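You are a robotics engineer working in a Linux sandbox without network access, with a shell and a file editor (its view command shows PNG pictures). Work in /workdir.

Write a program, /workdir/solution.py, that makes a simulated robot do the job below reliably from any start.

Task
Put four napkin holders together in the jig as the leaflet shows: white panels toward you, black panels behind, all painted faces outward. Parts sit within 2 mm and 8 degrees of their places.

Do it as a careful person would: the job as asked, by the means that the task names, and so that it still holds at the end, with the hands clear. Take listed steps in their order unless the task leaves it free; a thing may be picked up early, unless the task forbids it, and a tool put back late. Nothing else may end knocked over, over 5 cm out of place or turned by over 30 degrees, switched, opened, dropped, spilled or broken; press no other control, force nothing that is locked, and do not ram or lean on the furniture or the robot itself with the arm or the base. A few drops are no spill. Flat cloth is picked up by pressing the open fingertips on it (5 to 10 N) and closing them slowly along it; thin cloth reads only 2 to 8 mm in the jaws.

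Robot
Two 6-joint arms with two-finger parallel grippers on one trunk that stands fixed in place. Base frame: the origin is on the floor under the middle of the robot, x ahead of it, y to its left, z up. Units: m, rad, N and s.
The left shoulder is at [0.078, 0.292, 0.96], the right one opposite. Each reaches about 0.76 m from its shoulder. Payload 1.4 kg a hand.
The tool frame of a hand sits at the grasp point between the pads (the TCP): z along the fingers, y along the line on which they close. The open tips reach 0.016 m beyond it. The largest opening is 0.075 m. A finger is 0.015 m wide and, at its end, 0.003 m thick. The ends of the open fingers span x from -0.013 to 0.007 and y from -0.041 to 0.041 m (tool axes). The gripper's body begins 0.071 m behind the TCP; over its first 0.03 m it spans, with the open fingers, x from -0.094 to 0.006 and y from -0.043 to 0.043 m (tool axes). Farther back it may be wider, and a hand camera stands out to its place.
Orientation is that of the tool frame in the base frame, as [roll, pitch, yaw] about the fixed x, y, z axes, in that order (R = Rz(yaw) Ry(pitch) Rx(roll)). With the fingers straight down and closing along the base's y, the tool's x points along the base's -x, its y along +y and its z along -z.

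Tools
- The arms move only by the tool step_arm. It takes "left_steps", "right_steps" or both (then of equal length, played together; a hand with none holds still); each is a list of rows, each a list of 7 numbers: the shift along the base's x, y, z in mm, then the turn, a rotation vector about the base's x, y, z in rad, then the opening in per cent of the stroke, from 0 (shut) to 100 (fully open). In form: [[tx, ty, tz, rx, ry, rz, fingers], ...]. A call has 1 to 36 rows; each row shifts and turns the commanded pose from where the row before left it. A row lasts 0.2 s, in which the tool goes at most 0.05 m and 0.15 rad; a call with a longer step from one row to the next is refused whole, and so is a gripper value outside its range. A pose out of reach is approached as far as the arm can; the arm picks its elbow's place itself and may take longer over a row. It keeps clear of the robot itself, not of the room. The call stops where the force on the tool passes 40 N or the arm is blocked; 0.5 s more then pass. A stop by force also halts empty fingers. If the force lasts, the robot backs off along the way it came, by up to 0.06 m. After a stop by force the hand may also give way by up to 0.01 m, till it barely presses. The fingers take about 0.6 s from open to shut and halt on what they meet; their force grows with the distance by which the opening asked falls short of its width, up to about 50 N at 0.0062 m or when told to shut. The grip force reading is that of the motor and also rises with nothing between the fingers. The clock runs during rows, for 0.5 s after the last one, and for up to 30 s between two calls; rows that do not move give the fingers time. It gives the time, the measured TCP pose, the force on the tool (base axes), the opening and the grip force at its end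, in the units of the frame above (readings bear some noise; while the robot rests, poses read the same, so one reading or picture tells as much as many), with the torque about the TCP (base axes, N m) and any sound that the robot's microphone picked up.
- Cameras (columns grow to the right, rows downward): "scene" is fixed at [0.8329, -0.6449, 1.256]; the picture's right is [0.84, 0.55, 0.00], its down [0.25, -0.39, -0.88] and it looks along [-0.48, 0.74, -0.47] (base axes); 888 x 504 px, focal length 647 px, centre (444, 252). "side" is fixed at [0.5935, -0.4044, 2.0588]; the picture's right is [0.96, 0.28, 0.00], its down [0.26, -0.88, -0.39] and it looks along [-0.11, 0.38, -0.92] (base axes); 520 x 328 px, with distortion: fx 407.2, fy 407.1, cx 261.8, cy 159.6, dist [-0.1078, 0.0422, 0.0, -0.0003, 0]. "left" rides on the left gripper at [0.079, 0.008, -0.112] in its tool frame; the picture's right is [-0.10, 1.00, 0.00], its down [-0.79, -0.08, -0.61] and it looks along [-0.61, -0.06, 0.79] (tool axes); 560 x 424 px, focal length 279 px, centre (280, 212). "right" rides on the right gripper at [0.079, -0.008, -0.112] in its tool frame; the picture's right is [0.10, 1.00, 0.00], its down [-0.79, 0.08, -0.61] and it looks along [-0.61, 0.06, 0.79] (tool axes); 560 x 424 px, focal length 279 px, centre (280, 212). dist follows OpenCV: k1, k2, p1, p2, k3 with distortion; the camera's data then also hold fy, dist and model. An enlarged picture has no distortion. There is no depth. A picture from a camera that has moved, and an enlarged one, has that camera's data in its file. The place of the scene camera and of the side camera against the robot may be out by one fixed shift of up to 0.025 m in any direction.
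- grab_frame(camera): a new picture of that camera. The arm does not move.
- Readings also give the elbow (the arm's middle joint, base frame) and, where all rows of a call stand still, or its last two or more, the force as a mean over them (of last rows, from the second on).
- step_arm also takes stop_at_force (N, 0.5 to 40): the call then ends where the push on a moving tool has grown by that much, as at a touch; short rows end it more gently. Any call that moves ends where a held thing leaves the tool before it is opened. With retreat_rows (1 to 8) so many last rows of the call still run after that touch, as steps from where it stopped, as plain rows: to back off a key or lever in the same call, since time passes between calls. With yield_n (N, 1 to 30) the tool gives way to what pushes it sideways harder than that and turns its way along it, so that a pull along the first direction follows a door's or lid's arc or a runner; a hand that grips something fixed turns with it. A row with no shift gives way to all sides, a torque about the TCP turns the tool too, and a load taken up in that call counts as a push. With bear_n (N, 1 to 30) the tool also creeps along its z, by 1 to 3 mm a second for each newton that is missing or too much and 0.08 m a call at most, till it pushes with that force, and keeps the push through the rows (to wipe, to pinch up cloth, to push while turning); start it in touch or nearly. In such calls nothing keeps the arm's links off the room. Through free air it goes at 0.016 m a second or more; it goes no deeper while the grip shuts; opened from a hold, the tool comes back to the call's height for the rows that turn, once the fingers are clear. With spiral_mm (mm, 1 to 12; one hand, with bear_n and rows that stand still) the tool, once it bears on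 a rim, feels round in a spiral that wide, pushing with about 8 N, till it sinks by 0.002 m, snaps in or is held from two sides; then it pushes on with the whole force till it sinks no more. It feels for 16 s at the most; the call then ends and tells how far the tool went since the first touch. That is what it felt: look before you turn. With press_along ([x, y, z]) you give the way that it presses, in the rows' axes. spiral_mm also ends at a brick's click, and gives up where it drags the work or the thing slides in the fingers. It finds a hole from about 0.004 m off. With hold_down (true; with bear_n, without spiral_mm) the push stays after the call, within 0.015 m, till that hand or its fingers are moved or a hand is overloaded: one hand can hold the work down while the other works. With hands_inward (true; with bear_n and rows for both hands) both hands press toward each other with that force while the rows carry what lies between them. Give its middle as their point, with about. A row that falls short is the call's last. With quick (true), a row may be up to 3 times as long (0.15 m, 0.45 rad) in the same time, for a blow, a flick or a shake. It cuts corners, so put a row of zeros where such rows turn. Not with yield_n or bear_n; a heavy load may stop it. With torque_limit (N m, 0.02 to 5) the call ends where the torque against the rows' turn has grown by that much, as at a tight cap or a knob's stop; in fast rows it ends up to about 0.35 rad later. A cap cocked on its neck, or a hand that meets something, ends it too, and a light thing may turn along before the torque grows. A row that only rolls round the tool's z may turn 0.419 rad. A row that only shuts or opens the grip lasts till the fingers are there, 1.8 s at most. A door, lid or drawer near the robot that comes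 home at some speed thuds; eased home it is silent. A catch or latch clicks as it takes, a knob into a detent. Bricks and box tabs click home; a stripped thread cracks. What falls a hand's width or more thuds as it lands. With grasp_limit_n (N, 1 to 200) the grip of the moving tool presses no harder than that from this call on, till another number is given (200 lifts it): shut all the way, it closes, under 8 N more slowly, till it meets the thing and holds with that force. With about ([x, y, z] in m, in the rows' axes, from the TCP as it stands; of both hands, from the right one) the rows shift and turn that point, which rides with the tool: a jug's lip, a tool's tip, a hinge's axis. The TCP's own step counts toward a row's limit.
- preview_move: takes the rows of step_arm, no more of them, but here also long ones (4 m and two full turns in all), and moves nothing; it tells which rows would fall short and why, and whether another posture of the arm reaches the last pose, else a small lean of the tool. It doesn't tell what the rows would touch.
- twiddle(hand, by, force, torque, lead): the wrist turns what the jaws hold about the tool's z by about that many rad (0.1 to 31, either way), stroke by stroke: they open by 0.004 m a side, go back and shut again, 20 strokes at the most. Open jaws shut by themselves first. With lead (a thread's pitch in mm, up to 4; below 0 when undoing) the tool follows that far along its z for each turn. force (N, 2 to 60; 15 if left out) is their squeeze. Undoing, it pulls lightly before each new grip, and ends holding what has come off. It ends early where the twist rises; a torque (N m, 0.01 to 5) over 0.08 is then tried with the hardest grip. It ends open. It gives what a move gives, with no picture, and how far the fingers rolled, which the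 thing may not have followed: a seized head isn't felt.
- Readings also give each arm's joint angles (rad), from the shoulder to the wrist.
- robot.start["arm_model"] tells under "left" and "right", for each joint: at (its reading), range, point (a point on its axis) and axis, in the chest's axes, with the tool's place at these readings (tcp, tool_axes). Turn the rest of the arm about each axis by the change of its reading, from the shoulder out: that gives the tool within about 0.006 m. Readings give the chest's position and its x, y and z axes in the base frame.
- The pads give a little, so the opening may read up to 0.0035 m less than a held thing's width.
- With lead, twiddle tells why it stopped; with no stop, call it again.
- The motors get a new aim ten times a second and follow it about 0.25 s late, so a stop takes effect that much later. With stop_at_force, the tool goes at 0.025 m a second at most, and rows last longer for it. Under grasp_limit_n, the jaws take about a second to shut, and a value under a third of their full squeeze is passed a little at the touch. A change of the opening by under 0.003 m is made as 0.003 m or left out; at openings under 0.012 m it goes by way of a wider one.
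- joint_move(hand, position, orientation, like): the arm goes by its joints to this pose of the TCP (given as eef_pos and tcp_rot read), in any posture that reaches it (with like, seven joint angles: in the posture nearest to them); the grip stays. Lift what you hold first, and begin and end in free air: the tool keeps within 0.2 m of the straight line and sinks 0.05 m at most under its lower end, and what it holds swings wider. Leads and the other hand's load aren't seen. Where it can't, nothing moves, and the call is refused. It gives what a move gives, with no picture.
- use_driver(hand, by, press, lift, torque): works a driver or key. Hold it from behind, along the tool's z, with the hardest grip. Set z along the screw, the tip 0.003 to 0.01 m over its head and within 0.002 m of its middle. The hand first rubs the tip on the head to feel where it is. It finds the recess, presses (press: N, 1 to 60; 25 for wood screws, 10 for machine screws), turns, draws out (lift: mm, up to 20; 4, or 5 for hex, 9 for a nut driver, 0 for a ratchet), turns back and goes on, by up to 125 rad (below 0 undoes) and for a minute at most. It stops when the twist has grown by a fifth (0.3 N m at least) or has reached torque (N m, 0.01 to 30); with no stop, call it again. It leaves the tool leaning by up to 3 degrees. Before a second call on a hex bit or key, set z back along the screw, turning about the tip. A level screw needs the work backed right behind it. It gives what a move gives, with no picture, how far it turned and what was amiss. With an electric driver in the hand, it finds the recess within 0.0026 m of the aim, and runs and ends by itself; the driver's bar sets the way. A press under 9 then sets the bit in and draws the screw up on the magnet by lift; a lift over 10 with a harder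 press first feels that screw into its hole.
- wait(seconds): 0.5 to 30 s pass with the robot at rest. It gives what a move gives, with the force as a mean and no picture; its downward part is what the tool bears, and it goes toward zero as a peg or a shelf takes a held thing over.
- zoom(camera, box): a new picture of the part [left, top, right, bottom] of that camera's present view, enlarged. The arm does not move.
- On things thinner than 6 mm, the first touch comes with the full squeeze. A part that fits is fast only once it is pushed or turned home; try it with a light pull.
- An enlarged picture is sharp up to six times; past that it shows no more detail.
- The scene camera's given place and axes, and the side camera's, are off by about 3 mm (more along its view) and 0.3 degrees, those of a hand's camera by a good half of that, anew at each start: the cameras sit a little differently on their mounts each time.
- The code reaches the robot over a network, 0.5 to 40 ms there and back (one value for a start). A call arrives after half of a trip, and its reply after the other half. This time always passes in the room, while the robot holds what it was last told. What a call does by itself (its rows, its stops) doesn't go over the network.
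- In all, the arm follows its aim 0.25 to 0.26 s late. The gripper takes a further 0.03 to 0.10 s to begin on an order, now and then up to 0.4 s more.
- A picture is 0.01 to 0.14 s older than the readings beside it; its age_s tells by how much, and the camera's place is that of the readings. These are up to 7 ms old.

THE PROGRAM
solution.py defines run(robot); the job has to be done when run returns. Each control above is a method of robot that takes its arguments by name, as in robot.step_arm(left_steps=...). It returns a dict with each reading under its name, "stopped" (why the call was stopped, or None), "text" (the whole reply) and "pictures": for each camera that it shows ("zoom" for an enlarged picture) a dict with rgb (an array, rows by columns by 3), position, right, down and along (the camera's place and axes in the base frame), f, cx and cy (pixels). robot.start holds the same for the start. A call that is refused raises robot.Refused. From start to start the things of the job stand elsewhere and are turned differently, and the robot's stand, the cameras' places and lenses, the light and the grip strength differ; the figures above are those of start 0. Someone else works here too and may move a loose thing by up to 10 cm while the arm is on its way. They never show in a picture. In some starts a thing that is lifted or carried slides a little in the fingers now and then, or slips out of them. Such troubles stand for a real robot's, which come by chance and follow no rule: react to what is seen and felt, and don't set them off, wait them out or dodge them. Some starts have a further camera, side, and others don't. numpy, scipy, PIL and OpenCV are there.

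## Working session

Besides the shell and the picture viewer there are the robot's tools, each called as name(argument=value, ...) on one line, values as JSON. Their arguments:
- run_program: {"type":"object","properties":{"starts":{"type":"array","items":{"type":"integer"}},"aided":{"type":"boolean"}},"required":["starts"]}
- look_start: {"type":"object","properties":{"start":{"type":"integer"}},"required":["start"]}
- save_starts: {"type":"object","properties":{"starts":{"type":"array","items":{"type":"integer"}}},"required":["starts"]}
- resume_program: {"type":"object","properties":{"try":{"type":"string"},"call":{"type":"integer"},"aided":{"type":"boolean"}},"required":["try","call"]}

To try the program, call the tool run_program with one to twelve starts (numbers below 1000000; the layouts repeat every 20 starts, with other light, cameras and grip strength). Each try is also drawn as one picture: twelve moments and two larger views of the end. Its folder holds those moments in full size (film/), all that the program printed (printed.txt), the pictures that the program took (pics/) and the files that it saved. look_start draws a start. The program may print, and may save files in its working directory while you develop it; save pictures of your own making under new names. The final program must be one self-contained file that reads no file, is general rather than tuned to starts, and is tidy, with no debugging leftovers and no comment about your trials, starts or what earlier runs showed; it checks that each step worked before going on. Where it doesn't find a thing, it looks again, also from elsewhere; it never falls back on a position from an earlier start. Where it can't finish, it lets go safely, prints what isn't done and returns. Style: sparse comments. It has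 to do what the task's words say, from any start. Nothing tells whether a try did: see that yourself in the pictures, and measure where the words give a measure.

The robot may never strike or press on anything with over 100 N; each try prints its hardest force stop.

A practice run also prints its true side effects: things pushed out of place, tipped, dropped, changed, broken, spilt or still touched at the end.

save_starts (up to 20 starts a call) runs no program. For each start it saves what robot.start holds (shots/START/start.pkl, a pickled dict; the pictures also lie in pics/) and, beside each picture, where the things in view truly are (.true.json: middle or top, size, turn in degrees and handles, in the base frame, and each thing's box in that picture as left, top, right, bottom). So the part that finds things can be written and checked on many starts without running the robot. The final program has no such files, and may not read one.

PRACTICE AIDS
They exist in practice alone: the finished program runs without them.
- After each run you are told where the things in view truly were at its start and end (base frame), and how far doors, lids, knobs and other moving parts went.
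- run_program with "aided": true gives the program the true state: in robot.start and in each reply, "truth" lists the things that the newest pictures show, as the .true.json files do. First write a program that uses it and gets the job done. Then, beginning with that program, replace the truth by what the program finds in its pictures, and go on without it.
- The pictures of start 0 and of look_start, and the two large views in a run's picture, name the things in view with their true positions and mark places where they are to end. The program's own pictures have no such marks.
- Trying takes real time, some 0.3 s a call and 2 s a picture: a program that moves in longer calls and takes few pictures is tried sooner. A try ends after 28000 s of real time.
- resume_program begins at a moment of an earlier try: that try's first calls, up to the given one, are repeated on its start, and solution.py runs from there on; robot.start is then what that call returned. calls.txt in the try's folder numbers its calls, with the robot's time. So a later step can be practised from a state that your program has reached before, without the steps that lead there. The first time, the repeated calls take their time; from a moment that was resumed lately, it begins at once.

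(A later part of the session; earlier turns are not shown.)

```bash
cd /workdir && cat parts/d_arm.py
```

```text
# ---------------------------------------------------------------- the arms

SHOULDER, UPPER, FORE, LINK, FLANGE = 0.02, 0.264, 0.25224, 0.074, shift(0.044, 0, 0.1662)
# The elbow stays bent: stretched out, the arm reads its joints' friction as large forces.
LOWEST = np.array([-2.0, -1.45, 0.43, -1.22, -1.45, -1.99])
HIGHEST = np.array([2.0, 1.98, 2.72, 1.72, 1.45, 1.99])
LEVERS = np.array([0.5, 0.5, 0.4, 0.25, 0.2, 0.12])
STROKE = 0.075
TRANSIT = 12 * MM
PALM_SKIN = np.vstack([skin(solid, 30 * MM) for solid in PALM])
LINK_SKINS = [skin(solid, 60 * MM) for solid in LINKS]
FINGER_SKIN = np.vstack([skin(solid, step * MM) for solid, step in zip(finger_solids(0), (9, 16, 30))])


def forward(q):
    """Frames of upper arm, forearm, wrist and tool, from the arm's root."""
    swing, lift, elbow, pitch, yaw, roll = np.moveaxis(q, -1, 0)
    upper = rot("z", swing) @ shift(SHOULDER) @ rot("y", lift)
    fore = upper @ shift(z=UPPER) @ rot("y", elbow)
    wrist = fore @ shift(z=FORE) @ rot("y", pitch) @ shift(z=LINK)
    return upper, fore, wrist, wrist @ rot("x", yaw) @ rot("z", roll) @ FLANGE


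def inverse(T):
    """Joint angles for tool poses; out of reach the elbow comes out negative."""
    x, y, z = np.moveaxis((T @ inv(FLANGE))[..., :3, 3], -1, 0)
    swing = np.arctan2(y, x)
    M = rot("z", -swing) @ T
    tip = np.arctan2(M[..., 0, 2], M[..., 2, 2]) % (2 * math.pi)
    out, up = np.hypot(x, y) - SHOULDER - LINK * np.sin(tip), z - LINK * np.cos(tip)
    cosine = (out ** 2 + up ** 2 - UPPER ** 2 - FORE ** 2) / (2 * UPPER * FORE)
    elbow = np.arccos(np.clip(cosine, -1, 1)) + np.minimum(1 - cosine, 0)
    lift = np.arctan2(out, up) - np.arctan2(FORE * np.sin(elbow), UPPER + FORE * np.cos(elbow))
    yaw, roll = -np.arcsin(np.clip(M[..., 1, 2], -1, 1)), np.arctan2(M[..., 1, 0], M[..., 1, 1])
    return np.stack([swing, lift, elbow, tip - lift - elbow, yaw, roll], -1)


def leeway(q, stretch=False):
    """How far joint angles are from their nearest limit. For far things the elbow may stretch a little more."""
    return np.minimum(q - LOWEST + [0, 0, 0.14 * stretch, 0, 0, 0], HIGHEST - q).min(-1)


def hand_skin(opening):
    """Points on a hand, and the room that each needs: least at the fingertips."""
    finger = FINGER_SKIN + [0, opening / 2, 0]
    points = np.vstack([finger, finger * [1, -1, 1], PALM_SKIN])
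    return points, np.clip(0.09 * (15 * MM - points[:, 2]), 0, 8 * MM)


def damped(step):
    """A correction with its small parts cut down, since each move scatters by about as much."""
    return step * (1 - 0.45 * np.exp(-(step / np.repeat([2.5 * MM, 0.6 * DEG], 3)) ** 2))


class Rig:
    """Kalman filter for where the station stands and how each arm differs from its readings.

    Each arm has joint offsets, sag under its own weight, play that changes as it moves, and a tool offset.
    """
    PLAY = np.array([0.2, 0.15, 0.2, 0.25, 0.3, 0.3]) * DEG
    BACKLASH = np.array([0.15, 0.03, 0.03, 0.05, 0.3, 0.15]) * DEG

    def __init__(self, station, rough):
        arm = np.r_[[2.2 * DEG] * 6, [0.8 * DEG] * 3, self.PLAY, [1 * MM] * 3, [0.2 * DEG] * 3]
        self.station, self.state = station, np.zeros(48)
        place, turn = (25 * MM, 3 * DEG) if rough else (13 * MM, 0.5 * DEG)
        self.cov = np.diag(np.r_[place, place, 2 * MM, 0.05 * DEG, 0.05 * DEG, turn, arm, arm] ** 2)

    def floor(self, state=None):
        """The robot's base frame, seen from the station."""
        return inv(nudged(self.station, (self.state if state is None else state)[:6]))

    @staticmethod
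    def slant(q, own):
        lift, fore, tip = (np.sin(q[..., 1:k].sum(-1)) for k in (2, 3, 4))
        loads = np.stack([0.6 * lift + 0.4 * fore, fore, tip], -1)
        return own[:6] + own[9:15] + (loads * own[6:9]) @ np.eye(6)[1:4]

    def frames(self, arm, q, state=None):
        own = (self.state if state is None else state)[arm.block]
        root = self.floor(state) @ arm.root
        *links, tool = (root @ T for T in forward(q + self.slant(q, own)))
        return *links, tool @ pose(own[15:18], own[18:])

    def joints(self, arm, tool):
        own = self.state[arm.block]
        q = inverse(inv(self.floor() @ arm.root) @ tool @ inv(pose(own[15:18], own[18:])))
        return q - self.slant(q - self.slant(q, own), own)

    def moved(self, arm, change):
        play = np.arange(9, 15) + arm.block.start
        keep = np.ones(len(self.state))
        keep[play] = np.exp(-abs(change) / 0.4 - norm(change) / 2)
        self.state *= keep
        self.cov *= np.outer(keep, keep)
        self.cov[play, play] += (1 - keep[play] ** 2) * self.PLAY ** 2 + np.minimum(abs(change), self.BACKLASH) ** 2

    def sensitivity(self, arm):
        """How the hand camera's pose depends on the state."""
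        def camera(state):
            return self.frames(arm, arm.q, state)[-1] @ arm.mount

        H, plain = np.zeros((6, len(self.state))), camera(0 * self.state)
        for k in np.r_[:6, arm.block]:
            H[:, k] = gap(plain, camera(1e-5 * np.eye(len(self.state))[k])) / 1e-5
        return H

    def loosened(self, arm, angle):
        play, cov = np.arange(9, 15) + arm.block.start, self.cov.copy()
        cov[play, play] += angle ** 2
        return cov

    def absorb(self, arm, cov, H, camera, information):
        gain = cov @ H.T @ inv(np.eye(6) + information @ H @ cov @ H.T) @ information
        before = self.state
        for _ in range(4):
            self.state = before + gain @ (gap(arm.tool @ arm.mount, camera) + H @ (self.state - before))
        cov = cov - gain @ H @ cov
        self.cov = (cov + cov.T) / 2


class Arm:
    def __init__(self, cell, side):
        self.cell, self.robot, self.side = cell, cell.robot, side
        sign = 1 if side == "left" else -1
        self.block = slice(6, 27) if side == "left" else slice(27, 48)
        self.root = cell.chest @ shift(0.06, 0.3 * sign)
        self.rest = np.array([0.35 * sign, -0.2, 1.5, 1.6, 0, 0])
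        self.read(self.robot.start)
        self.lens = View(self.robot.start["pictures"][side])
        self.mount = inv(self.reading) @ self.lens.stated
        self.asked, self.calibrated = STROKE, False
        self.load = self.grasp = self.width = None
        self.barred = []

    def read(self, reply):
        turn = Rotation.from_euler("xyz", reply[self.side + "_tcp_rot"]).as_rotvec()
        self.reading = pose(reply[self.side + "_eef_pos"], turn)
        self.q = inverse(inv(self.root) @ self.reading)
        self.opening = reply[self.side + "_opening"]

    @property
    def tool(self):
        return self.cell.rig.frames(self, self.q)[-1]

    @property
    def cargo(self):
        return None if self.load is None else carry(inv(self.grasp), self.load.skin)

    def joints(self, tool):
        return self.cell.rig.joints(self, tool)

    def bodies(self, q=None):
        *links, tool = self.cell.rig.frames(self, self.q if q is None else q)
        return [Body(finger_solids(round(self.opening, 3)) + PALM, tool)] + [Body([s], T) for s, T in zip(LINKS, links)]

    def room(self, q, bodies, opening=None, cargo=None):
        """Clearance of the arm at each of these joint angles. Cargo is points that ride with the tool."""
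        *links, tool = self.cell.rig.frames(self, q)
        points, margins = hand_skin(self.opening if opening is None else opening)
        if cargo is not None:
            points, margins = np.vstack([points, cargo]), np.r_[margins, np.zeros(len(cargo))]
        limbs = np.hstack([carry(T, points) for T, points in zip(links[1:], LINK_SKINS[1:])])
        room = clearance(np.hstack([carry(tool, points), limbs]), np.r_[margins, [8 * MM] * limbs.shape[1]], bodies)
        for solid, T in zip(LINKS[:2], links):
            local = carry(inv(T) @ tool, points[points[:, 2] > -0.146][::2])
            room = np.minimum(room, 2 * TRANSIT + 4 * (local @ solid.normals.T - solid.offsets).max(2).min(1))
        for posture in self.barred:
            room = np.minimum(room, abs(q - posture) @ LEVERS - 0.04)
        return room

    # -- moving

    def step(self, rows, **options):
        rows = [[*map(float, row[:3] / MM), *map(float, row[3:]), 100 * (self.asked / STROKE)]
                for row in np.array(rows)]
        for k in range(0, len(rows), 36):
            reply = self.robot.step_arm(**{self.side + "_steps": rows[k:k + 36]}, **options)
            self.cell.note(reply)
            if reply["stopped"]:
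                return reply["stopped"]
        return None

    def grip(self, opening):
        before, self.asked = self.asked, min(opening, STROKE)
        if self.asked != before:
            self.step(np.zeros((3, 6)))

    def follow(self, tools, pace, **options):
        """Shift and turn the commanded pose as from each of these tool poses to the next."""
        q, rows = self.joints(np.array(tools)), []
        # At the end of its reach the arm keeps a bend, and gets time to settle.
        q += np.maximum(0.25 - q[:, 2:3], 0) * [0, -0.49, 1, -0.51, 0, 0]
        readings = self.root @ forward(q)[-1]
        for change in map(gap, readings, readings[1:]):
            count = 1 + int(max(norm(change[:3]) / pace, norm(change[3:]) / min(12 * pace, 0.08)))
            rows += [change / count] * count
        return self.step(rows + [np.zeros(6)] * (3 if q[-1, 2] < 0.55 else 0), **options)

    def move(self, goal, pace=15 * MM, **options):
        return self.follow([self.tool, goal], pace, **options)

    def balk(self, q):
        """The arm does not get on towards these joint angles: back off, and shun that way for now."""
        ahead = (q - self.q) / (abs(q - self.q) @ LEVERS)
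        self.barred.append(self.q + 0.04 * ahead)
        self.sweep(self.q - 0.02 * ahead)
        raise Setback(f"the {self.side} arm is held back")

    def steer(self, goal, look, near, tries=4, **options):
        """Move and look in turns till the tool is near its goal."""
        for _ in range(tries):
            start = self.tool
            aim = nudged(start, damped(gap(start, goal())))
            stopped = self.move(aim, **options)
            if not stopped and amiss(self.tool, aim) > max(12 * MM, 0.6 * amiss(start, aim)):
                self.balk(self.joints(aim))
            if look:
                look()
            if stopped or amiss(self.tool, goal()) < near:
                break

    def sweep(self, q):
        """Go straight in joint space, easing in and out."""
        change = q - self.q
        count = 2 + int(max(abs(change) @ LEVERS / 0.04, abs(change).sum() / 0.1))
        shares = np.linspace(0, 1, count + 1)
        shares -= 0.4 * np.sin(2 * math.pi * shares) / (2 * math.pi)
        readings = self.root @ forward(self.q + shares[:, None] * change)[-1]
        return self.step(list(map(gap, readings, readings[1:])))

    def route(self, goal):
        """Joint angles to pass on a free way to the goal, or None."""
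        cargo, bodies = self.cargo, self.cell.obstacles(self)
        ends = self.room(np.array([self.q, goal]), bodies, cargo=cargo)

        def free(a, b):
            line = np.linspace(a, b, 2 + int(abs(b - a) @ LEVERS / 0.015))
            need = np.full(len(line), TRANSIT)
            for q, room in zip((self.q, goal), ends):
                need = np.minimum(need, room - 1 * MM + 0.1 * abs(line - q) @ LEVERS)
            return np.all(self.room(line, bodies, cargo=cargo) >= need)

        if free(self.q, goal):
            return [goal]
        for scatter in (0.12, 0.3, 0.6):
            mix = np.clip(random.uniform(-0.3, 1.3, (200, 1)), 0, 1)
            vias = self.q + mix * (goal - self.q) + scatter * (random.normal(size=(200, 6)) - [0, 1, 0, 0, 0, 0])
            vias = vias[leeway(vias) > 0]
            nodes = np.vstack([self.q, goal, vias[self.room(vias, bodies, cargo=cargo) > 1.5 * TRANSIT][:50]])
            lengths = norm((nodes[:, None] - nodes) * LEVERS, axis=2) + 0.05
            lengths[0, 1] = lengths[1, 0] = np.inf
            sound = set()
            for _ in range(120):
                before = dijkstra(lengths, indices=1, return_predecessors=True)[1]
                if before[0] < 0:
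                    break
                way = [0]
                while way[-1] != 1:
                    way.append(before[way[-1]])
                for a, b in zip(way, way[1:]):
                    if (a, b) not in sound and not free(nodes[a], nodes[b]):
                        lengths[a, b] = lengths[b, a] = np.inf
                        break
                    sound.add((a, b))
                else:
                    return nodes[way[1:]]
        return None

    def travel(self, goal, way=None):
        way = self.route(goal) if way is None else way
        if way is None:
            raise Setback(f"no free way for the {self.side} arm")
        for q in way:
            stopped = self.sweep(q)
            if stopped:
                raise Setback(f"the {self.side} arm was stopped on its way: {stopped}")
            if amiss(self.tool, self.cell.rig.frames(self, q)[-1]) > 0.045:
                self.balk(q)
        if abs(goal - self.q) @ LEVERS > 8 * MM:
            self.sweep(goal)

    def park(self):
        if abs(self.rest - self.q) @ LEVERS > 0.04:
            way = self.route(self.rest)
            if way is None:
                self.other.travel(self.other.rest)
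            self.travel(self.rest, way)

    # -- looking

    def place_view(self, view):
        tool = self.tool
        view.T = tool @ self.mount
        view.covers = [Body(finger_solids(round(self.opening, 3)) + PALM[:1], tool, rides=True),
                       self.cell.trunk(), *self.other.bodies()]
        return view

    def shoot(self, box=None):
        return self.place_view(self.cell.shoot(self.side, box))

    def frame(self, points, least=100):
        self.lens.T = self.tool @ self.mount
        return self.lens.box(points, least)

    def calibrate(self):
        """Find the fingertips in the hand's own picture, and from them how the camera is mounted."""
        view = self.shoot([170, 120, 390, 280])
        view.covers = []
        tips = Body(fingertip_solids(self.opening), self.tool)
        result = fit_body([view], tips, self.cell.scene(), spread(2.2, 0.05))
        if result.share > 0.7 and result.count > 40:
            self.mount, self.calibrated = inv(tips.T) @ view.T, True
            self.cell.rig.cov = self.cell.rig.loosened(self, 0.5 * DEG)

    def locate(self, box=None):
        """Take a picture and correct the arm's place by the station's edges in it."""
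        cell, rig, view = self.cell, self.cell.rig, self.shoot(box)
        H = rig.sensitivity(self)
        for doubt in (0.03 * DEG, 0.7 * DEG, 1.5 * DEG):
            cov = rig.loosened(self, doubt)
            self.place_view(view).covers += [Body(arm.load.solids, arm.load.T, arm is self)
                                             for arm in cell.arms if arm.load]
            result = fit_camera(view, [cell.station], cell.scene(), H @ cov @ H.T + spread(0.3, 0.06))
            unsure = np.trace((H @ cov @ H.T)[:3, :3]) > (12 * MM) ** 2
            view.placed = result.share > 0.55 and result.count > (170 if unsure else 40)
            if view.placed:
                rig.absorb(self, cov, H, view.T, result.information)
                cell.sync()
            if view.placed or result.total < 80:
                break
        return self.place_view(view)

    def viewpoints(self, target, span=(0.18, 0.3), facing=(0, 0, 1), bodies=()):
        """Joint angles from which the camera has a clear sight of the target points, best first."""
        count, middle, facing = 6000, np.mean(target, axis=0), facing / norm(facing)
        away = facing + random.normal(size=(count, 3)) * random.uniform(0.1, 0.8, (count, 1))
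        away /= norm(away, axis=1)[:, None]
        distance = span[0] + (span[1] - span[0]) * random.exponential(0.6, count)
        eye = middle + away * distance[:, None]
        bearing, dip = np.arctan2(away[:, 1], away[:, 0]), np.arccos(away[:, 2]) - math.pi
        camera = shift(*eye.T) @ rot("z", bearing) @ rot("y", dip)
        camera = camera @ rot("z", random.uniform(-math.pi, math.pi, count)) @ rot("x", -0.38)
        q = self.joints(camera @ inv(self.mount))
        cost = (2 * (1 - away @ facing) + 6 * np.maximum(distance - span[1], 0) + distance
                + 0.4 * abs(q - self.q) @ LEVERS + 0.1 * abs(q[:, 4]))
        order = [k for k in np.argsort(cost) if leeway(q[k]) > 0.05]
        obstacles = self.cell.obstacles(self) + list(bodies)
        for batch in np.array_split(order, len(order) // 100 + 1) if order else []:
            for k, room in zip(batch, self.room(q[batch], obstacles, cargo=self.cargo)):
                sight = np.linspace(eye[k], target, 40)[:-2].reshape(1, -1, 3)
                if room > 1.6 * TRANSIT and away[k] @ facing > 0.3 and clearance(sight, 0, obstacles, 1 * MM)[0] > 0:
                    yield q[k]

    def face(self, target, **wishes):
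        """Go where the target points are in sight, and look."""
        draws = itertools.chain.from_iterable(self.viewpoints(target, **wishes) for _ in range(6))
        for q in itertools.islice(draws, 5):
            way = self.route(q)
            if way is not None:
                self.travel(q, way)
                return self.locate()
        raise Setback(f"the {self.side} hand has no view of it")
```

```bash
cd /workdir && cat parts/e_cell.py
```

```text
# ---------------------------------------------------------------- finding things

FIELD = np.stack(np.meshgrid(np.arange(-0.57, 0.57, 0.003), np.arange(-0.23, 0.3, 0.003), 0.012), -1)[:, :, 0]
CORNERS = np.array([(1, 1, 0), (-1, 1, 0), (-1, -1, 0), (1, -1, 0)])
RACKS = [(kind, shift(x, y, 0.0115)) for kind, x in (("white", -0.23), ("black", 0.23))
         for y in (-0.072, -0.024, 0.024, 0.072)]


class Part(Body):
    def __init__(self, kind, T, racked=False):
        super().__init__(SHAPES[kind], T)
        self.kind, self.skin = kind, SKINS[kind]
        self.racked, self.seat = racked, None
        self.half = np.array([50, 25, 2.75] if kind == "base" else [50, 34.5, 1.45]) * MM

    @property
    def top(self):
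        """The frame of the face that looks up."""
        return max((self.T @ face for face in FACES[self.kind]), key=lambda T: T[2, 2])

    @property
    def underside(self):
        """Points all over the lower face, in the frame of the top."""
        extent = self.half * [1, 1, 2] - [1.5 * MM, 1.5 * MM, 0]
        return grid(np.linspace(-1, 1, 25), np.linspace(-1, 1, 13), -1).T * extent

    @property
    def on_table(self):
        return self.top[2, 3] < 2 * self.half[2] + 2 * MM

    def level(self):
        """The nearest pose in which the faces are level."""
        top = self.top
        return shift(*top[:3, 3]) @ rot("z", math.atan2(top[1, 0], top[0, 0])) @ inv(top) @ self.T


def matches(layers, points, reach, count):
    """Level poses, best first, at which score maps are high on some areas of a pattern and low on others.

    A layer is a map and a function that gives these two areas from the pattern's |x| and |y|.
    """
    pitch = points[0, 1, 0] - points[0, 0, 0]
    x, y = np.meshgrid(*[np.arange(-int(reach / pitch), int(reach / pitch) + 1) * pitch] * 2)
    angles = np.arange(0, math.pi, 5 * DEG)
    merits = np.zeros((len(angles), *points.shape[:2]))
    for merit, c, s in zip(merits, np.cos(angles), np.sin(angles)):
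        for score, areas in layers:
            high, low = areas(abs(c * x + s * y), abs(c * y - s * x))
            kernel = 0.65 * high / high.sum() - 0.35 * low / low.sum()
            merit += cv2.filter2D(np.float32(score), -1, kernel, borderType=cv2.BORDER_CONSTANT)
    for _ in range(count):
        k, row, column = np.unravel_index(merits.argmax(), merits.shape)
        yield shift(*points[row, column]) @ rot("z", angles[k]), merits[k, row, column]
        merits[:, norm(points - points[row, column], axis=2) < 0.04] = -1


def framed(half_length, half_width, band):
    def areas(x, y):
        beyond = np.maximum(x - half_length, y - half_width)
        return beyond < 0, (beyond >= 0) & (beyond < band)
    return areas


def bare_table(x, y):
    covered = (y < 0.092) & ((x < 0.135) | (abs(x - 0.23) < 0.063) | (abs(x - 0.375) < 0.045))
    return (x < 0.47) & (y < 0.15) & ~covered, covered


def tone(rgb):
    """Colour features in which shade counts for less than hue."""
    r, g, b = np.moveaxis(np.log(np.asarray(rgb) + 10.0), -1, 0)
    return np.stack([r - g, b - g, 0.5 * g], -1)


def likeness(seen, expected, colour):
    """From -1 where a pixel looks as expected to 1 where it has this colour."""
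    seen, expected, colour = tone(seen), tone(expected), tone(colour)
    contrast = ((colour - expected) ** 2).sum(-1)
    score = (((seen - expected) ** 2).sum(-1) - ((seen - colour) ** 2).sum(-1)) / (contrast + 1e-6)
    return np.clip(1.5 * score, -1, 1) * (contrast > 0.04)


def balanced(view):
    """The picture, scaled so that the table has its usual green."""
    pixels = view.rgb[::4, ::4].reshape(-1, 3)
    green = pixels[(pixels[:, 1] > 1.2 * pixels[:, 0]) & (pixels[:, 1] > 1.12 * pixels[:, 2]) & (pixels[:, 1] > 40)]
    return GREEN / np.percentile(green, 60, axis=0) if len(green) > 100 else np.ones(3)


def streaks(image):
    """For each of twelve bearings, how plainly a straight edge runs through each pixel."""
    x, y = np.meshgrid(*[np.arange(-12, 13)] * 2)
    shade, strength = np.log(image + 15), []
    for bearing in np.arange(12) * 15 * DEG:
        c, s = math.cos(bearing), math.sin(bearing)
        kernel = (c * y - s * x) * np.exp(-((c * y - s * x) / 1.6) ** 2 - ((c * x + s * y) / 9) ** 2)
        strength.append(norm(cv2.filter2D(shade, -1, kernel / kernel[kernel > 0].sum()), axis=2))
    strength = np.array(strength)
    return np.clip(strength / 0.2 - 0.8, 0, 1) * (strength > 0.8 * strength.max(0))


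class Traces:
    """The edges in a picture that the known things do not account for."""
    MOOT = 0.25

    def __init__(self, view, scene):
        pixels = np.stack(np.meshgrid(*(np.arange(n, dtype=float) for n in view.size)), -1)
        self.view = view
        self.depth, colour, owner = view.cast(pixels, scene + view.covers)
        foreign = maximum_filter((owner == 1) | (owner >= len(scene)) | view.overshoots(pixels, self.depth), 9)
        moot = maximum_filter(streaks(colour) > 0.3, (1, 7, 7)) | foreign
        fresh = np.float32(streaks(view.rgb) * ~moot)
        self.maps = {width: np.maximum(uniform_filter(maximum_filter(fresh, (1, width, width)),
                                                      (1, width // 2, width // 2)),
                                       self.MOOT * moot) for width in (19, 11, 5)}

    def match(self, corners, width):
        """How well the picture bears out each of these outlines; zero where it tells nothing."""
        share = (np.arange(6)[:, None] + 0.5) / 6
        pixels, depth = self.view.project(corners)
        points = np.float32(np.concatenate([pixels, depth[..., None]], -1))
        sides = np.roll(points, -1, axis=1) - points
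        bearing = np.rint(np.arctan2(sides[..., 1], sides[..., 0]) / (15 * DEG)).astype(int)[..., None] % 12
        (a, b), (c, d) = np.moveaxis(sides[:, :2, :2], 0, -1)
        broad = np.minimum(abs(a * d - b * c) / (a * a + b * b + c * c + d * d + 1) / 0.15, 1)
        points = points[:, :, None] + share * sides[:, :, None]
        column, row = np.moveaxis(np.clip(points[..., :2], 0, self.view.size - 1).astype(int), -1, 0)
        shown = self.view.holds(points[..., :2]) & (points[..., 2] < self.depth[row, column] + 4 * MM)
        return broad * np.mean(shown * (self.maps[width][bearing, row, column] - self.MOOT), axis=(1, 2))


def outlines(traces, half, spots):
    """Poses, best first, of a rectangle with these half sides that lies or leans near the spots and fits the traces."""
    def merit(poses, width):
        points = carry(poses, CORNERS * half)
        return sum(trace.match(points, width) for trace in traces) + 30 * np.minimum(points[..., 2].min(1) + 2 * MM, 0)

    poses = []
    for batch in np.array_split(spots, len(spots) // 20000):
        heading, spin = random.uniform(-math.pi, math.pi, (2, len(batch)))
        tries = rot("z", heading) @ rot("x", random.uniform(0, 1.25, len(batch)) ** 2)
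        tries = tries @ rot("z", np.where(random.uniform(size=len(batch)) < 0.5, 0, spin))
        tries[:, :3, 3] = batch - carry(tries, CORNERS * half)[..., 2].min(1, keepdims=True) * [0, 0, 1]
        poses.append(tries[np.argsort(-merit(tries, 19))[:60]])
    poses = np.vstack(poses)
    for width, count in ((19, 400), (11, 150), (5, 60)):
        for _ in range(6):
            steps = random.normal(size=(len(poses), 24, 6)) * random.uniform(size=(len(poses), 24, 1)) * width
            steps[:, 0] = 0
            tries = np.repeat(poses, 24, axis=0)
            tries[:, :3, 3] += steps[..., :3].reshape(-1, 3) * 0.4 * MM
            turns = Rotation.from_rotvec(steps[..., 3:].reshape(-1, 3) * 0.6 * DEG).as_matrix()
            tries[:, :3, :3] = turns @ tries[:, :3, :3]
            merits = merit(tries, width).reshape(-1, 24)
            poses = tries[np.arange(len(poses)) * 24 + merits.argmax(1)]
        poses = poses[np.argsort(-merits.max(1))[:count]]
    poses = poses[merit(poses, 5) > 0.35]
    while len(poses):
        yield poses[0]
        same = (norm((poses - poses[0])[:, :3, 3], axis=1) < 0.01) & (abs(poses[:, :3, 2] @ poses[0, :3, 2]) > 0.97)
        poses = poses[~same]


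def looks_right(part, views, scene):
    """Whether the pictures show paint and raw board on those faces of a part that should have them."""
    votes = [np.zeros(0, bool)]
    for view, (face, raw) in itertools.product(views, zip(FACES[part.kind], (False, True))):
        points = carry(part.T @ face, grid(np.linspace(-0.85, 0.85, 12), np.linspace(-0.8, 0.8, 8), 0).T * part.half)
        points = points[view.shows(points, scene + [part])]
        sight = (view.T - part.T @ face)[:3, 3]
        if len(points) > 20 and (part.T @ face)[:3, 2] @ sight > 0.25 * norm(sight):
            r, _, b = (view.sample(view.project(points)[0][None])[0] * balanced(view)).T
            votes.append(np.full(len(points), (np.mean(r + 8 > 1.55 * (b + 8)) > 0.7) == raw))
    votes = np.concatenate(votes)
    return len(votes) > 0 and votes.mean() > 0.7


class Cell:
    """The robot, and all that is known of what stands before it."""

    def __init__(self, robot):
        self.robot, self.rig = robot, None
        self.chest = shift(*robot.start["chest position"])
        self.unseen = np.where(abs(FIELD[..., 0]) < 0.48, 1, 0.2)
        self.hints = np.zeros_like(self.unseen)
        self.station = Body(station_solids())
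        # Till the leaflet is found, the hands keep out of all the room where it may stand.
        self.leaflet = self.keep_out = Body(leaflet_solids(330), shift(y=0.11))
        self.arms = left, right = Arm(self, "left"), Arm(self, "right")
        left.other, right.other = right, left
        self.parts = [Part(kind, T, racked=True) for kind, T in RACKS]

    def note(self, reply):
        for arm in self.arms:
            before = arm.q
            arm.read(reply)
            if self.rig:
                self.rig.moved(arm, arm.q - before)
        self.sync()
        for arm in self.arms:
            if arm.load and arm.opening < max(1 * MM, arm.width - 8 * MM):
                part, arm.load = arm.load, None
                self.lose(part)

    def forget(self, part):
        """Count a part as missing, most likely near where it last was."""
        self.parts.remove(part)
        self.unseen = 0.1 + np.exp(-(norm(FIELD[..., :2] - part.T[:2, 3], axis=2) / 0.1) ** 2) * 5

    def lose(self, part):
        self.forget(part)
        raise Setback(f"a {part.kind} part is no longer where it was")

    def wait(self, seconds):
        self.note(self.robot.wait(seconds=seconds))

    def sync(self):
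        for arm in self.arms:
            if arm.load:
                arm.load.T = arm.tool @ inv(arm.grasp)

    def shoot(self, camera, box=None):
        if box is None:
            return View(self.robot.grab_frame(camera=camera)["pictures"][camera])
        return View(self.robot.zoom(camera=camera, box=[float(x) for x in box])["pictures"]["zoom"])

    def scene(self, *without):
        held = [arm.load for arm in self.arms]
        return [self.station, self.leaflet] + [part for part in self.parts if part not in held + list(without)]

    def trunk(self):
        return Body(TRUNK, self.rig.floor() @ self.chest)

    def obstacles(self, arm, *without):
        load = [arm.other.load] if arm.other.load and arm.other.load not in without else []
        return self.scene(*without) + [self.trunk()] + arm.other.bodies() + load

    def spot_station(self, view, doubt):
        """The station's pose in the robot's base frame, if this picture shows it."""
        points = np.stack(np.meshgrid(np.arange(0.1, 1.0, 0.005), np.arange(-0.8, 0.8, 0.005),
                                      TABLE_HEIGHT + 0.014), -1)
        points, view.T = points[:, :, 0], view.stated
        pixels, depth = view.project(points)
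        r, g, b = np.moveaxis(view.sample(pixels) * balanced(view), -1, 0)
        wood = (r > 1.05 * g) & (g > 0.7 * r) & (b < 0.65 * r) & (r > 90)
        shown = view.holds(pixels) & (depth > 0)
        layers = [(np.where(wood, 1, -1) * shown, framed(0.135, 0.095, 0.03)),
                  (np.where((g > 1.15 * r) & (g > 1.1 * b), 1.5, -1.5) * shown, bare_table)]
        for T, _ in matches(layers, points, 0.5, 4):
            T = T @ shift(z=-0.014) @ rot("z", 0 if T[:2, 1] @ T[:2, 3] > 0 else math.pi)
            view.T = inv(T) @ view.stated
            whole = Body(self.station.solids + [moved(solid, part.T) for part in self.parts for solid in part.solids])
            for prior in (doubt, spread(3, 1)):
                result = fit_body([view], whole, [], prior)
            found = T @ whole.T
            if result.share > 0.45 and result.count > 120:
                return shift(*found[:2, 3], TABLE_HEIGHT) @ rot("z", math.atan2(found[1, 0], found[0, 0]))
        return None

    def find_station(self):
        station = self.spot_station(View(self.robot.start["pictures"]["scene"]), spread(12, (0.4, 0.4, 2)))
        rough = station is None
        for swing in (0, -0.5, 0.5):
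            for arm in self.arms:
                if station is None:
                    arm.sweep(arm.rest * [0, 1, 1, 1, 1, 1] + [swing, 0.2, -0.2, -0.3, 0, 0])
                    station = self.spot_station(self.shoot(arm.side), spread(10, 3))
        if station is None:
            raise Setback("the jig is not to be seen")
        self.rig = Rig(station, rough)

    def scene_view(self):
        view = self.shoot("scene")
        view.T = self.rig.floor() @ view.stated
        view.covers = [body for arm in self.arms for body in arm.bodies()] + [self.trunk()]
        view.placed = fit_camera(view, [self.station], self.scene(), spread(14, 0.4)).share > 0.45
        return view

    def find_leaflet(self, views):
        """Place the leaflet by its edges, if they show well enough. Gives its likeliest place by colour."""
        x, y, yaw = grid(np.arange(-0.16, 0.17, 0.01), np.arange(0.09, 0.33, 0.008), np.arange(-24, 25, 3) * DEG)
        tries = shift(x, y) @ rot("z", yaw)
        along, up = grid(np.linspace(-0.2, 0.2, 9), [0.03, 0.1, 0.2, 0.35, 0.6])
        face = np.c_[along, up * 0.134, up * 0.265]
        beside = np.vstack([face[abs(along) > 0.19] * [1.1, 1, 1], face[up < 0.05] * [1, 0, 0] - [0, 0.01, 0]])
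        merit = 0
        for view in views:
            pixels = np.stack(np.meshgrid(*(np.arange(0, n, 4.0) for n in view.size)), -1)
            uncovered = view.cast(pixels, view.covers)[2] < 0
            score = likeness(view.sample(pixels) * balanced(view), GREEN, WHITE) * uncovered
            for points, sign in ((face, 1), (beside, -1)):
                pixels, depth = view.project(carry(tries, points))
                column, row = np.moveaxis(np.clip(pixels, 0, view.size - 4).astype(int) // 4, -1, 0)
                merit += sign * (score[row, column] * view.holds(pixels) * (depth > 0)).mean(1)
        scene, most = [body for body in self.scene() if body is not self.leaflet], 30
        # Colour tells little about how far along its own foot the leaflet stands.
        likeliest = tries[np.argmax(merit)]
        for T in (*likeliest @ shift(np.array([0, -0.035, 0.035, -0.07, 0.07])), self.leaflet.T):
            leaflet = Body(leaflet_solids(), T)
            result = fit_body(views, leaflet, scene, spread((12, 6, 0.5), (0.2, 0.2, 2)))
            if result.share > 0.4 and result.count > most:
                self.leaflet, most = leaflet, result.count
        return likeliest

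    def seek_leaflet(self):
        """Look at the leaflet itself if its place is still open. Failing its edges, its colour has to tell."""
        if self.leaflet is not self.keep_out:
            return
        views = [self.scene_view()]
        for arm, side in zip(self.arms, (-1, 1)):
            with contextlib.suppress(Setback):
                arm.other.park()
                views.append(arm.face([[0.13 * side, 0.06, 0.06]], span=(0.3, 0.36), facing=(0, -0.7, 0.7)))
        views = [view for view in views if view.placed]
        if len(views) > 1:
            likeliest = self.find_leaflet(views)
            if self.leaflet is self.keep_out:
                self.leaflet = Body(leaflet_solids(285), likeliest @ shift(y=-0.015))

    def loose(self, kind=None):
        return [part for part in self.scene()[2:] if not part.seat and kind in (None, part.kind)]

    def refit(self, part, views, priors, others=()):
        """Correct a part's pose from pictures: True if it is there, False if it is gone, None if it is hidden.

        Wider priors are tried only where the first fit is poor, and other poses to start from where all fail.
        """
        before, held, best = part.T, [arm.load for arm in self.arms if arm.load], None
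        scene = self.scene() + held
        # An empty pocket has the outline of a lying base.
        least, count = 0.6 if part.kind == "base" and part not in held else 0.45, 20
        for prior in priors:
            part.T = before
            result = fit_body(views, part, scene, prior)
            if result.share > least and result.count > count:
                best, least, count = part.T, result.share + 0.1, result.count
                if result.share > 0.65:
                    break
        for part.T in others if best is None else ():
            other = fit_body(views, part, scene, priors[-1])
            if other.share > 0.6 and other.count > count:
                best, count = part.T, other.count
                if other.share > 0.85:
                    break
        part.T = before if best is None else best
        return True if best is not None else False if result.against > 35 and result.share < 0.33 else None

    def ground(self, part, view):
        """One picture tells distance poorly: slide a lying part along the line of sight till it rests on something."""
        if part.top[2, 2] > math.cos(1.5 * DEG):
            part.T = part.level()
        sight = (part.top - view.T)[:3, 3]
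        if part.top[2, 2] < 0.8 or sight[2] > -0.2 * norm(sight):
            return
        slides = np.arange(5, -12, -0.25)[:, None] * MM * sight / sight[2]
        touching = clearance(carry(part.top, part.underside) + slides[:, None], 0, self.scene(part)) < 0.1 * MM
        if touching.any() and not touching[0]:
            before, part.T = part.T, shift(*slides[touching.argmax()]) @ part.T
            if not self.refit(part, [view], [spread((2, 2, 0.1), (0.1, 0.1, 2))]):
                part.T = before

    def missing(self):
        return [kind for kind in SHAPES if sum(part.kind == kind for part in self.parts) < 4]

    def try_lying(self, view, kind, face, T):
        """The part of this kind that lies with this face up about where the picture shows T, if there is one."""
        ray = np.r_[(T - view.T)[:3, 3] / (T - view.T)[2, 3], 0, 0, 0]
        best, most = None, 55
        for turn in [0] if kind == "base" else [0, math.pi]:
            for height in np.arange(0.003, 0.04, 0.001):
                part = Part(kind, nudged(T, ray * (height - T[2, 3])) @ rot("z", turn) @ inv(face))
                if clearance(carry(part.T, part.skin)[None], 0, self.scene()[:1] + self.loose("base"))[0] > -0.5 * MM:
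                    break
            fit_body([view], part, self.scene(), spread((4, 4, 1), (8, 8, 4), T) + np.outer(ray, ray) * (6 * MM) ** 2)
            result = fit_body([view], part, self.scene(), spread(2, 4))
            middle = (part.T @ face)[:3, 3]
            twin = any(norm(other.top[:3, 3] - middle) < 0.025 for other in self.loose(kind))
            known = twin or clearance(middle[None, None], 0, self.parts)[0] < 2 * MM
            if result.share > (0.7 if kind == "base" else 0.6) and result.count > most and not known:
                best, most = part, result.count
        if best is None or kind == "base":
            return best
        # A shaded tray or rack can pass for a panel, but it has no edges beyond the known ones.
        novelty = Traces(view, self.scene()).match(carry(best.top[None], CORNERS * best.half), 5)[0]
        return None if novelty < 0.2 else best

    def signs(self, view):
        """Where a picture shows the table, and how much it looks there like each face of each missing kind."""
        pixels, depth = view.project(FIELD)
        met, expected, owner = view.cast(pixels, self.scene() + view.covers)
        visible = view.holds(pixels) & (depth > 0) & (met > depth - 0.03) & (owner < len(self.scene())) & (owner != 1)
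        seen = view.sample(pixels) * balanced(view)
        return visible, [(kind, face, likeness(seen, expected, colour) * visible)
                         for kind in self.missing() for face, colour in zip(FACES[kind], (PAINT[kind], WOOD))]

    def tally(self, view):
        """Note how much of the table this picture covers, and where it hints at a missing part."""
        visible, signs = self.signs(view)
        covered = minimum_filter(visible & (FIELD[..., 1] > TABLE_EDGE), 5)
        self.unseen *= np.where(covered, 0.25, 1)
        self.hints *= ~covered
        for *_, score in signs:
            self.hints = np.maximum(self.hints, covered * minimum_filter(score, 5))

    def discover(self, view):
        """Update the loose parts from this picture."""
        for part in self.loose():
            if not part.racked and self.refit(part, [view], [spread(2, 2), spread(5, 5)]) is False:
                self.parts.remove(part)
        for kind, face, score in self.signs(view)[1]:
            pattern = framed(0.05, 0.025 if kind == "base" else 0.035, 0.012)
            for T, merit in matches([(score, pattern)], FIELD, 0.081, 5):
                if merit < 0.33 or kind not in self.missing():
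                    break
                self.parts += filter(None, [self.try_lying(view, kind, face, T)])
        for part in self.loose():
            if not part.racked and view.shows(part.top[None, :3, 3], self.scene())[0]:
                self.ground(part, view)
        self.tally(view)

    def rummage(self, views, around, haunts):
        """Seek the missing parts by their outlines, however they lie or lean, and in the haunts they may slide into."""
        scene = self.scene()
        traces = [Traces(view, scene) for view in views]
        spots = around * [1, 1, 0] + random.uniform((-1, -1, 0), 1, (200000, 3)) ** [1, 1, 3] * [0.13, 0.13, 0.09]
        for kind in self.missing():
            part, best, most = Part(kind, np.eye(4)), None, 50
            middle = FACES[kind][0] @ shift(z=-part.half[2])
            flips, turns = grid((0, math.pi), [0] if kind == "base" else (0, math.pi))
            ways = rot("x", flips) @ rot("z", turns) @ inv(middle)
            tries = [T @ way for T in itertools.islice(outlines(traces, part.half, spots), 5) for way in ways]

            def plausible():
                known = clearance((part.T @ middle)[None, None, :3, 3], 0, self.parts)[0] < 2 * MM
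                return not known and looks_right(part, views, scene)

            for part.T in tries + [T for owner, T in haunts if owner == kind]:
                if plausible():
                    for prior in (spread(3, 4), spread(1, 1.5)):
                        result = fit_body(views, part, scene, prior)
                    free = clearance(carry(part.T, part.skin)[None], 0, scene[1:])[0]
                    log("   CAND", six(part.T), "%.2f %d %.1f" % (result.share, result.count, free / MM))
                    if free > -5 * MM and result.share > 0.62 and result.count * result.share > most and plausible():
                        best, most = part.T, result.count * result.share
            if best is not None:
                self.parts.append(Part(kind, best))

    def nearest_arms(self, point):
        floor = self.rig.floor()
        return sorted(self.arms, key=lambda arm: norm((floor @ arm.root)[:2, 3] - point[:2]) + bool(arm.load))

    def search(self, haunts):
        """Look over the table for the missing parts, first where they are most likely."""
        views, overview = [], self.scene_view()
        if overview.placed:
            self.tally(overview)
        for count in range(14):
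            worth = self.unseen * (1 + 200 * self.hints) * (FIELD[..., 1] < 0.2) * (FIELD[..., 1] > TABLE_EDGE)
            worth = cv2.GaussianBlur(worth, (0, 0), 20, borderType=cv2.BORDER_CONSTANT)
            spot = FIELD[np.unravel_index(worth.argmax(), worth.shape)]
            self.unseen *= np.where(norm(FIELD - spot, axis=2) < 0.08, 0.5, 1)
            # From above, a panel that stands shows only its edge.
            slanted = count % 2 and "base" not in self.missing()
            facing = np.array([0, -slanted, 1.0]) + random.normal(size=3) * [0.3, 0.2, 0]
            for arm in self.nearest_arms(spot):
                with contextlib.suppress(Setback):
                    arm.other.park()
                    view = arm.face([spot * [1, 1, 0] + [0, 0, 0.04]], span=(0.23, 0.3), facing=facing)
                    self.discover(view)
                    views += [view] if view.placed else []
                    break
            if self.missing() and len(views) > 1:
                self.rummage(views[-3:], spot, haunts)
            if not self.missing():
                return
        raise Setback(f"a {self.missing()[0]} part is not to be found")

    def survey(self):
        """Find the jig and the leaflet, and teach each hand's camera where it is."""
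        self.find_station()
        views = [view for view in [self.scene_view()] if view.placed]
        if views:
            self.find_leaflet(views)
        for arm in self.nearest_arms(np.zeros(3))[::-1]:
            for attempt in range(4):
                arm.other.park()
                view = arm.face([[0, 0, 0.04]], span=(0.3, 0.36))
                if view.placed and not arm.calibrated:
                    self.discover(view)
                    arm.calibrate()
                    view = arm.locate()
                if view.placed and (arm.calibrated or attempt > 1):
                    break
            else:
                raise Setback(f"the {arm.side} hand's camera does not make out the jig")
            views.append(view)
            self.find_leaflet(views)
            self.discover(view)
```

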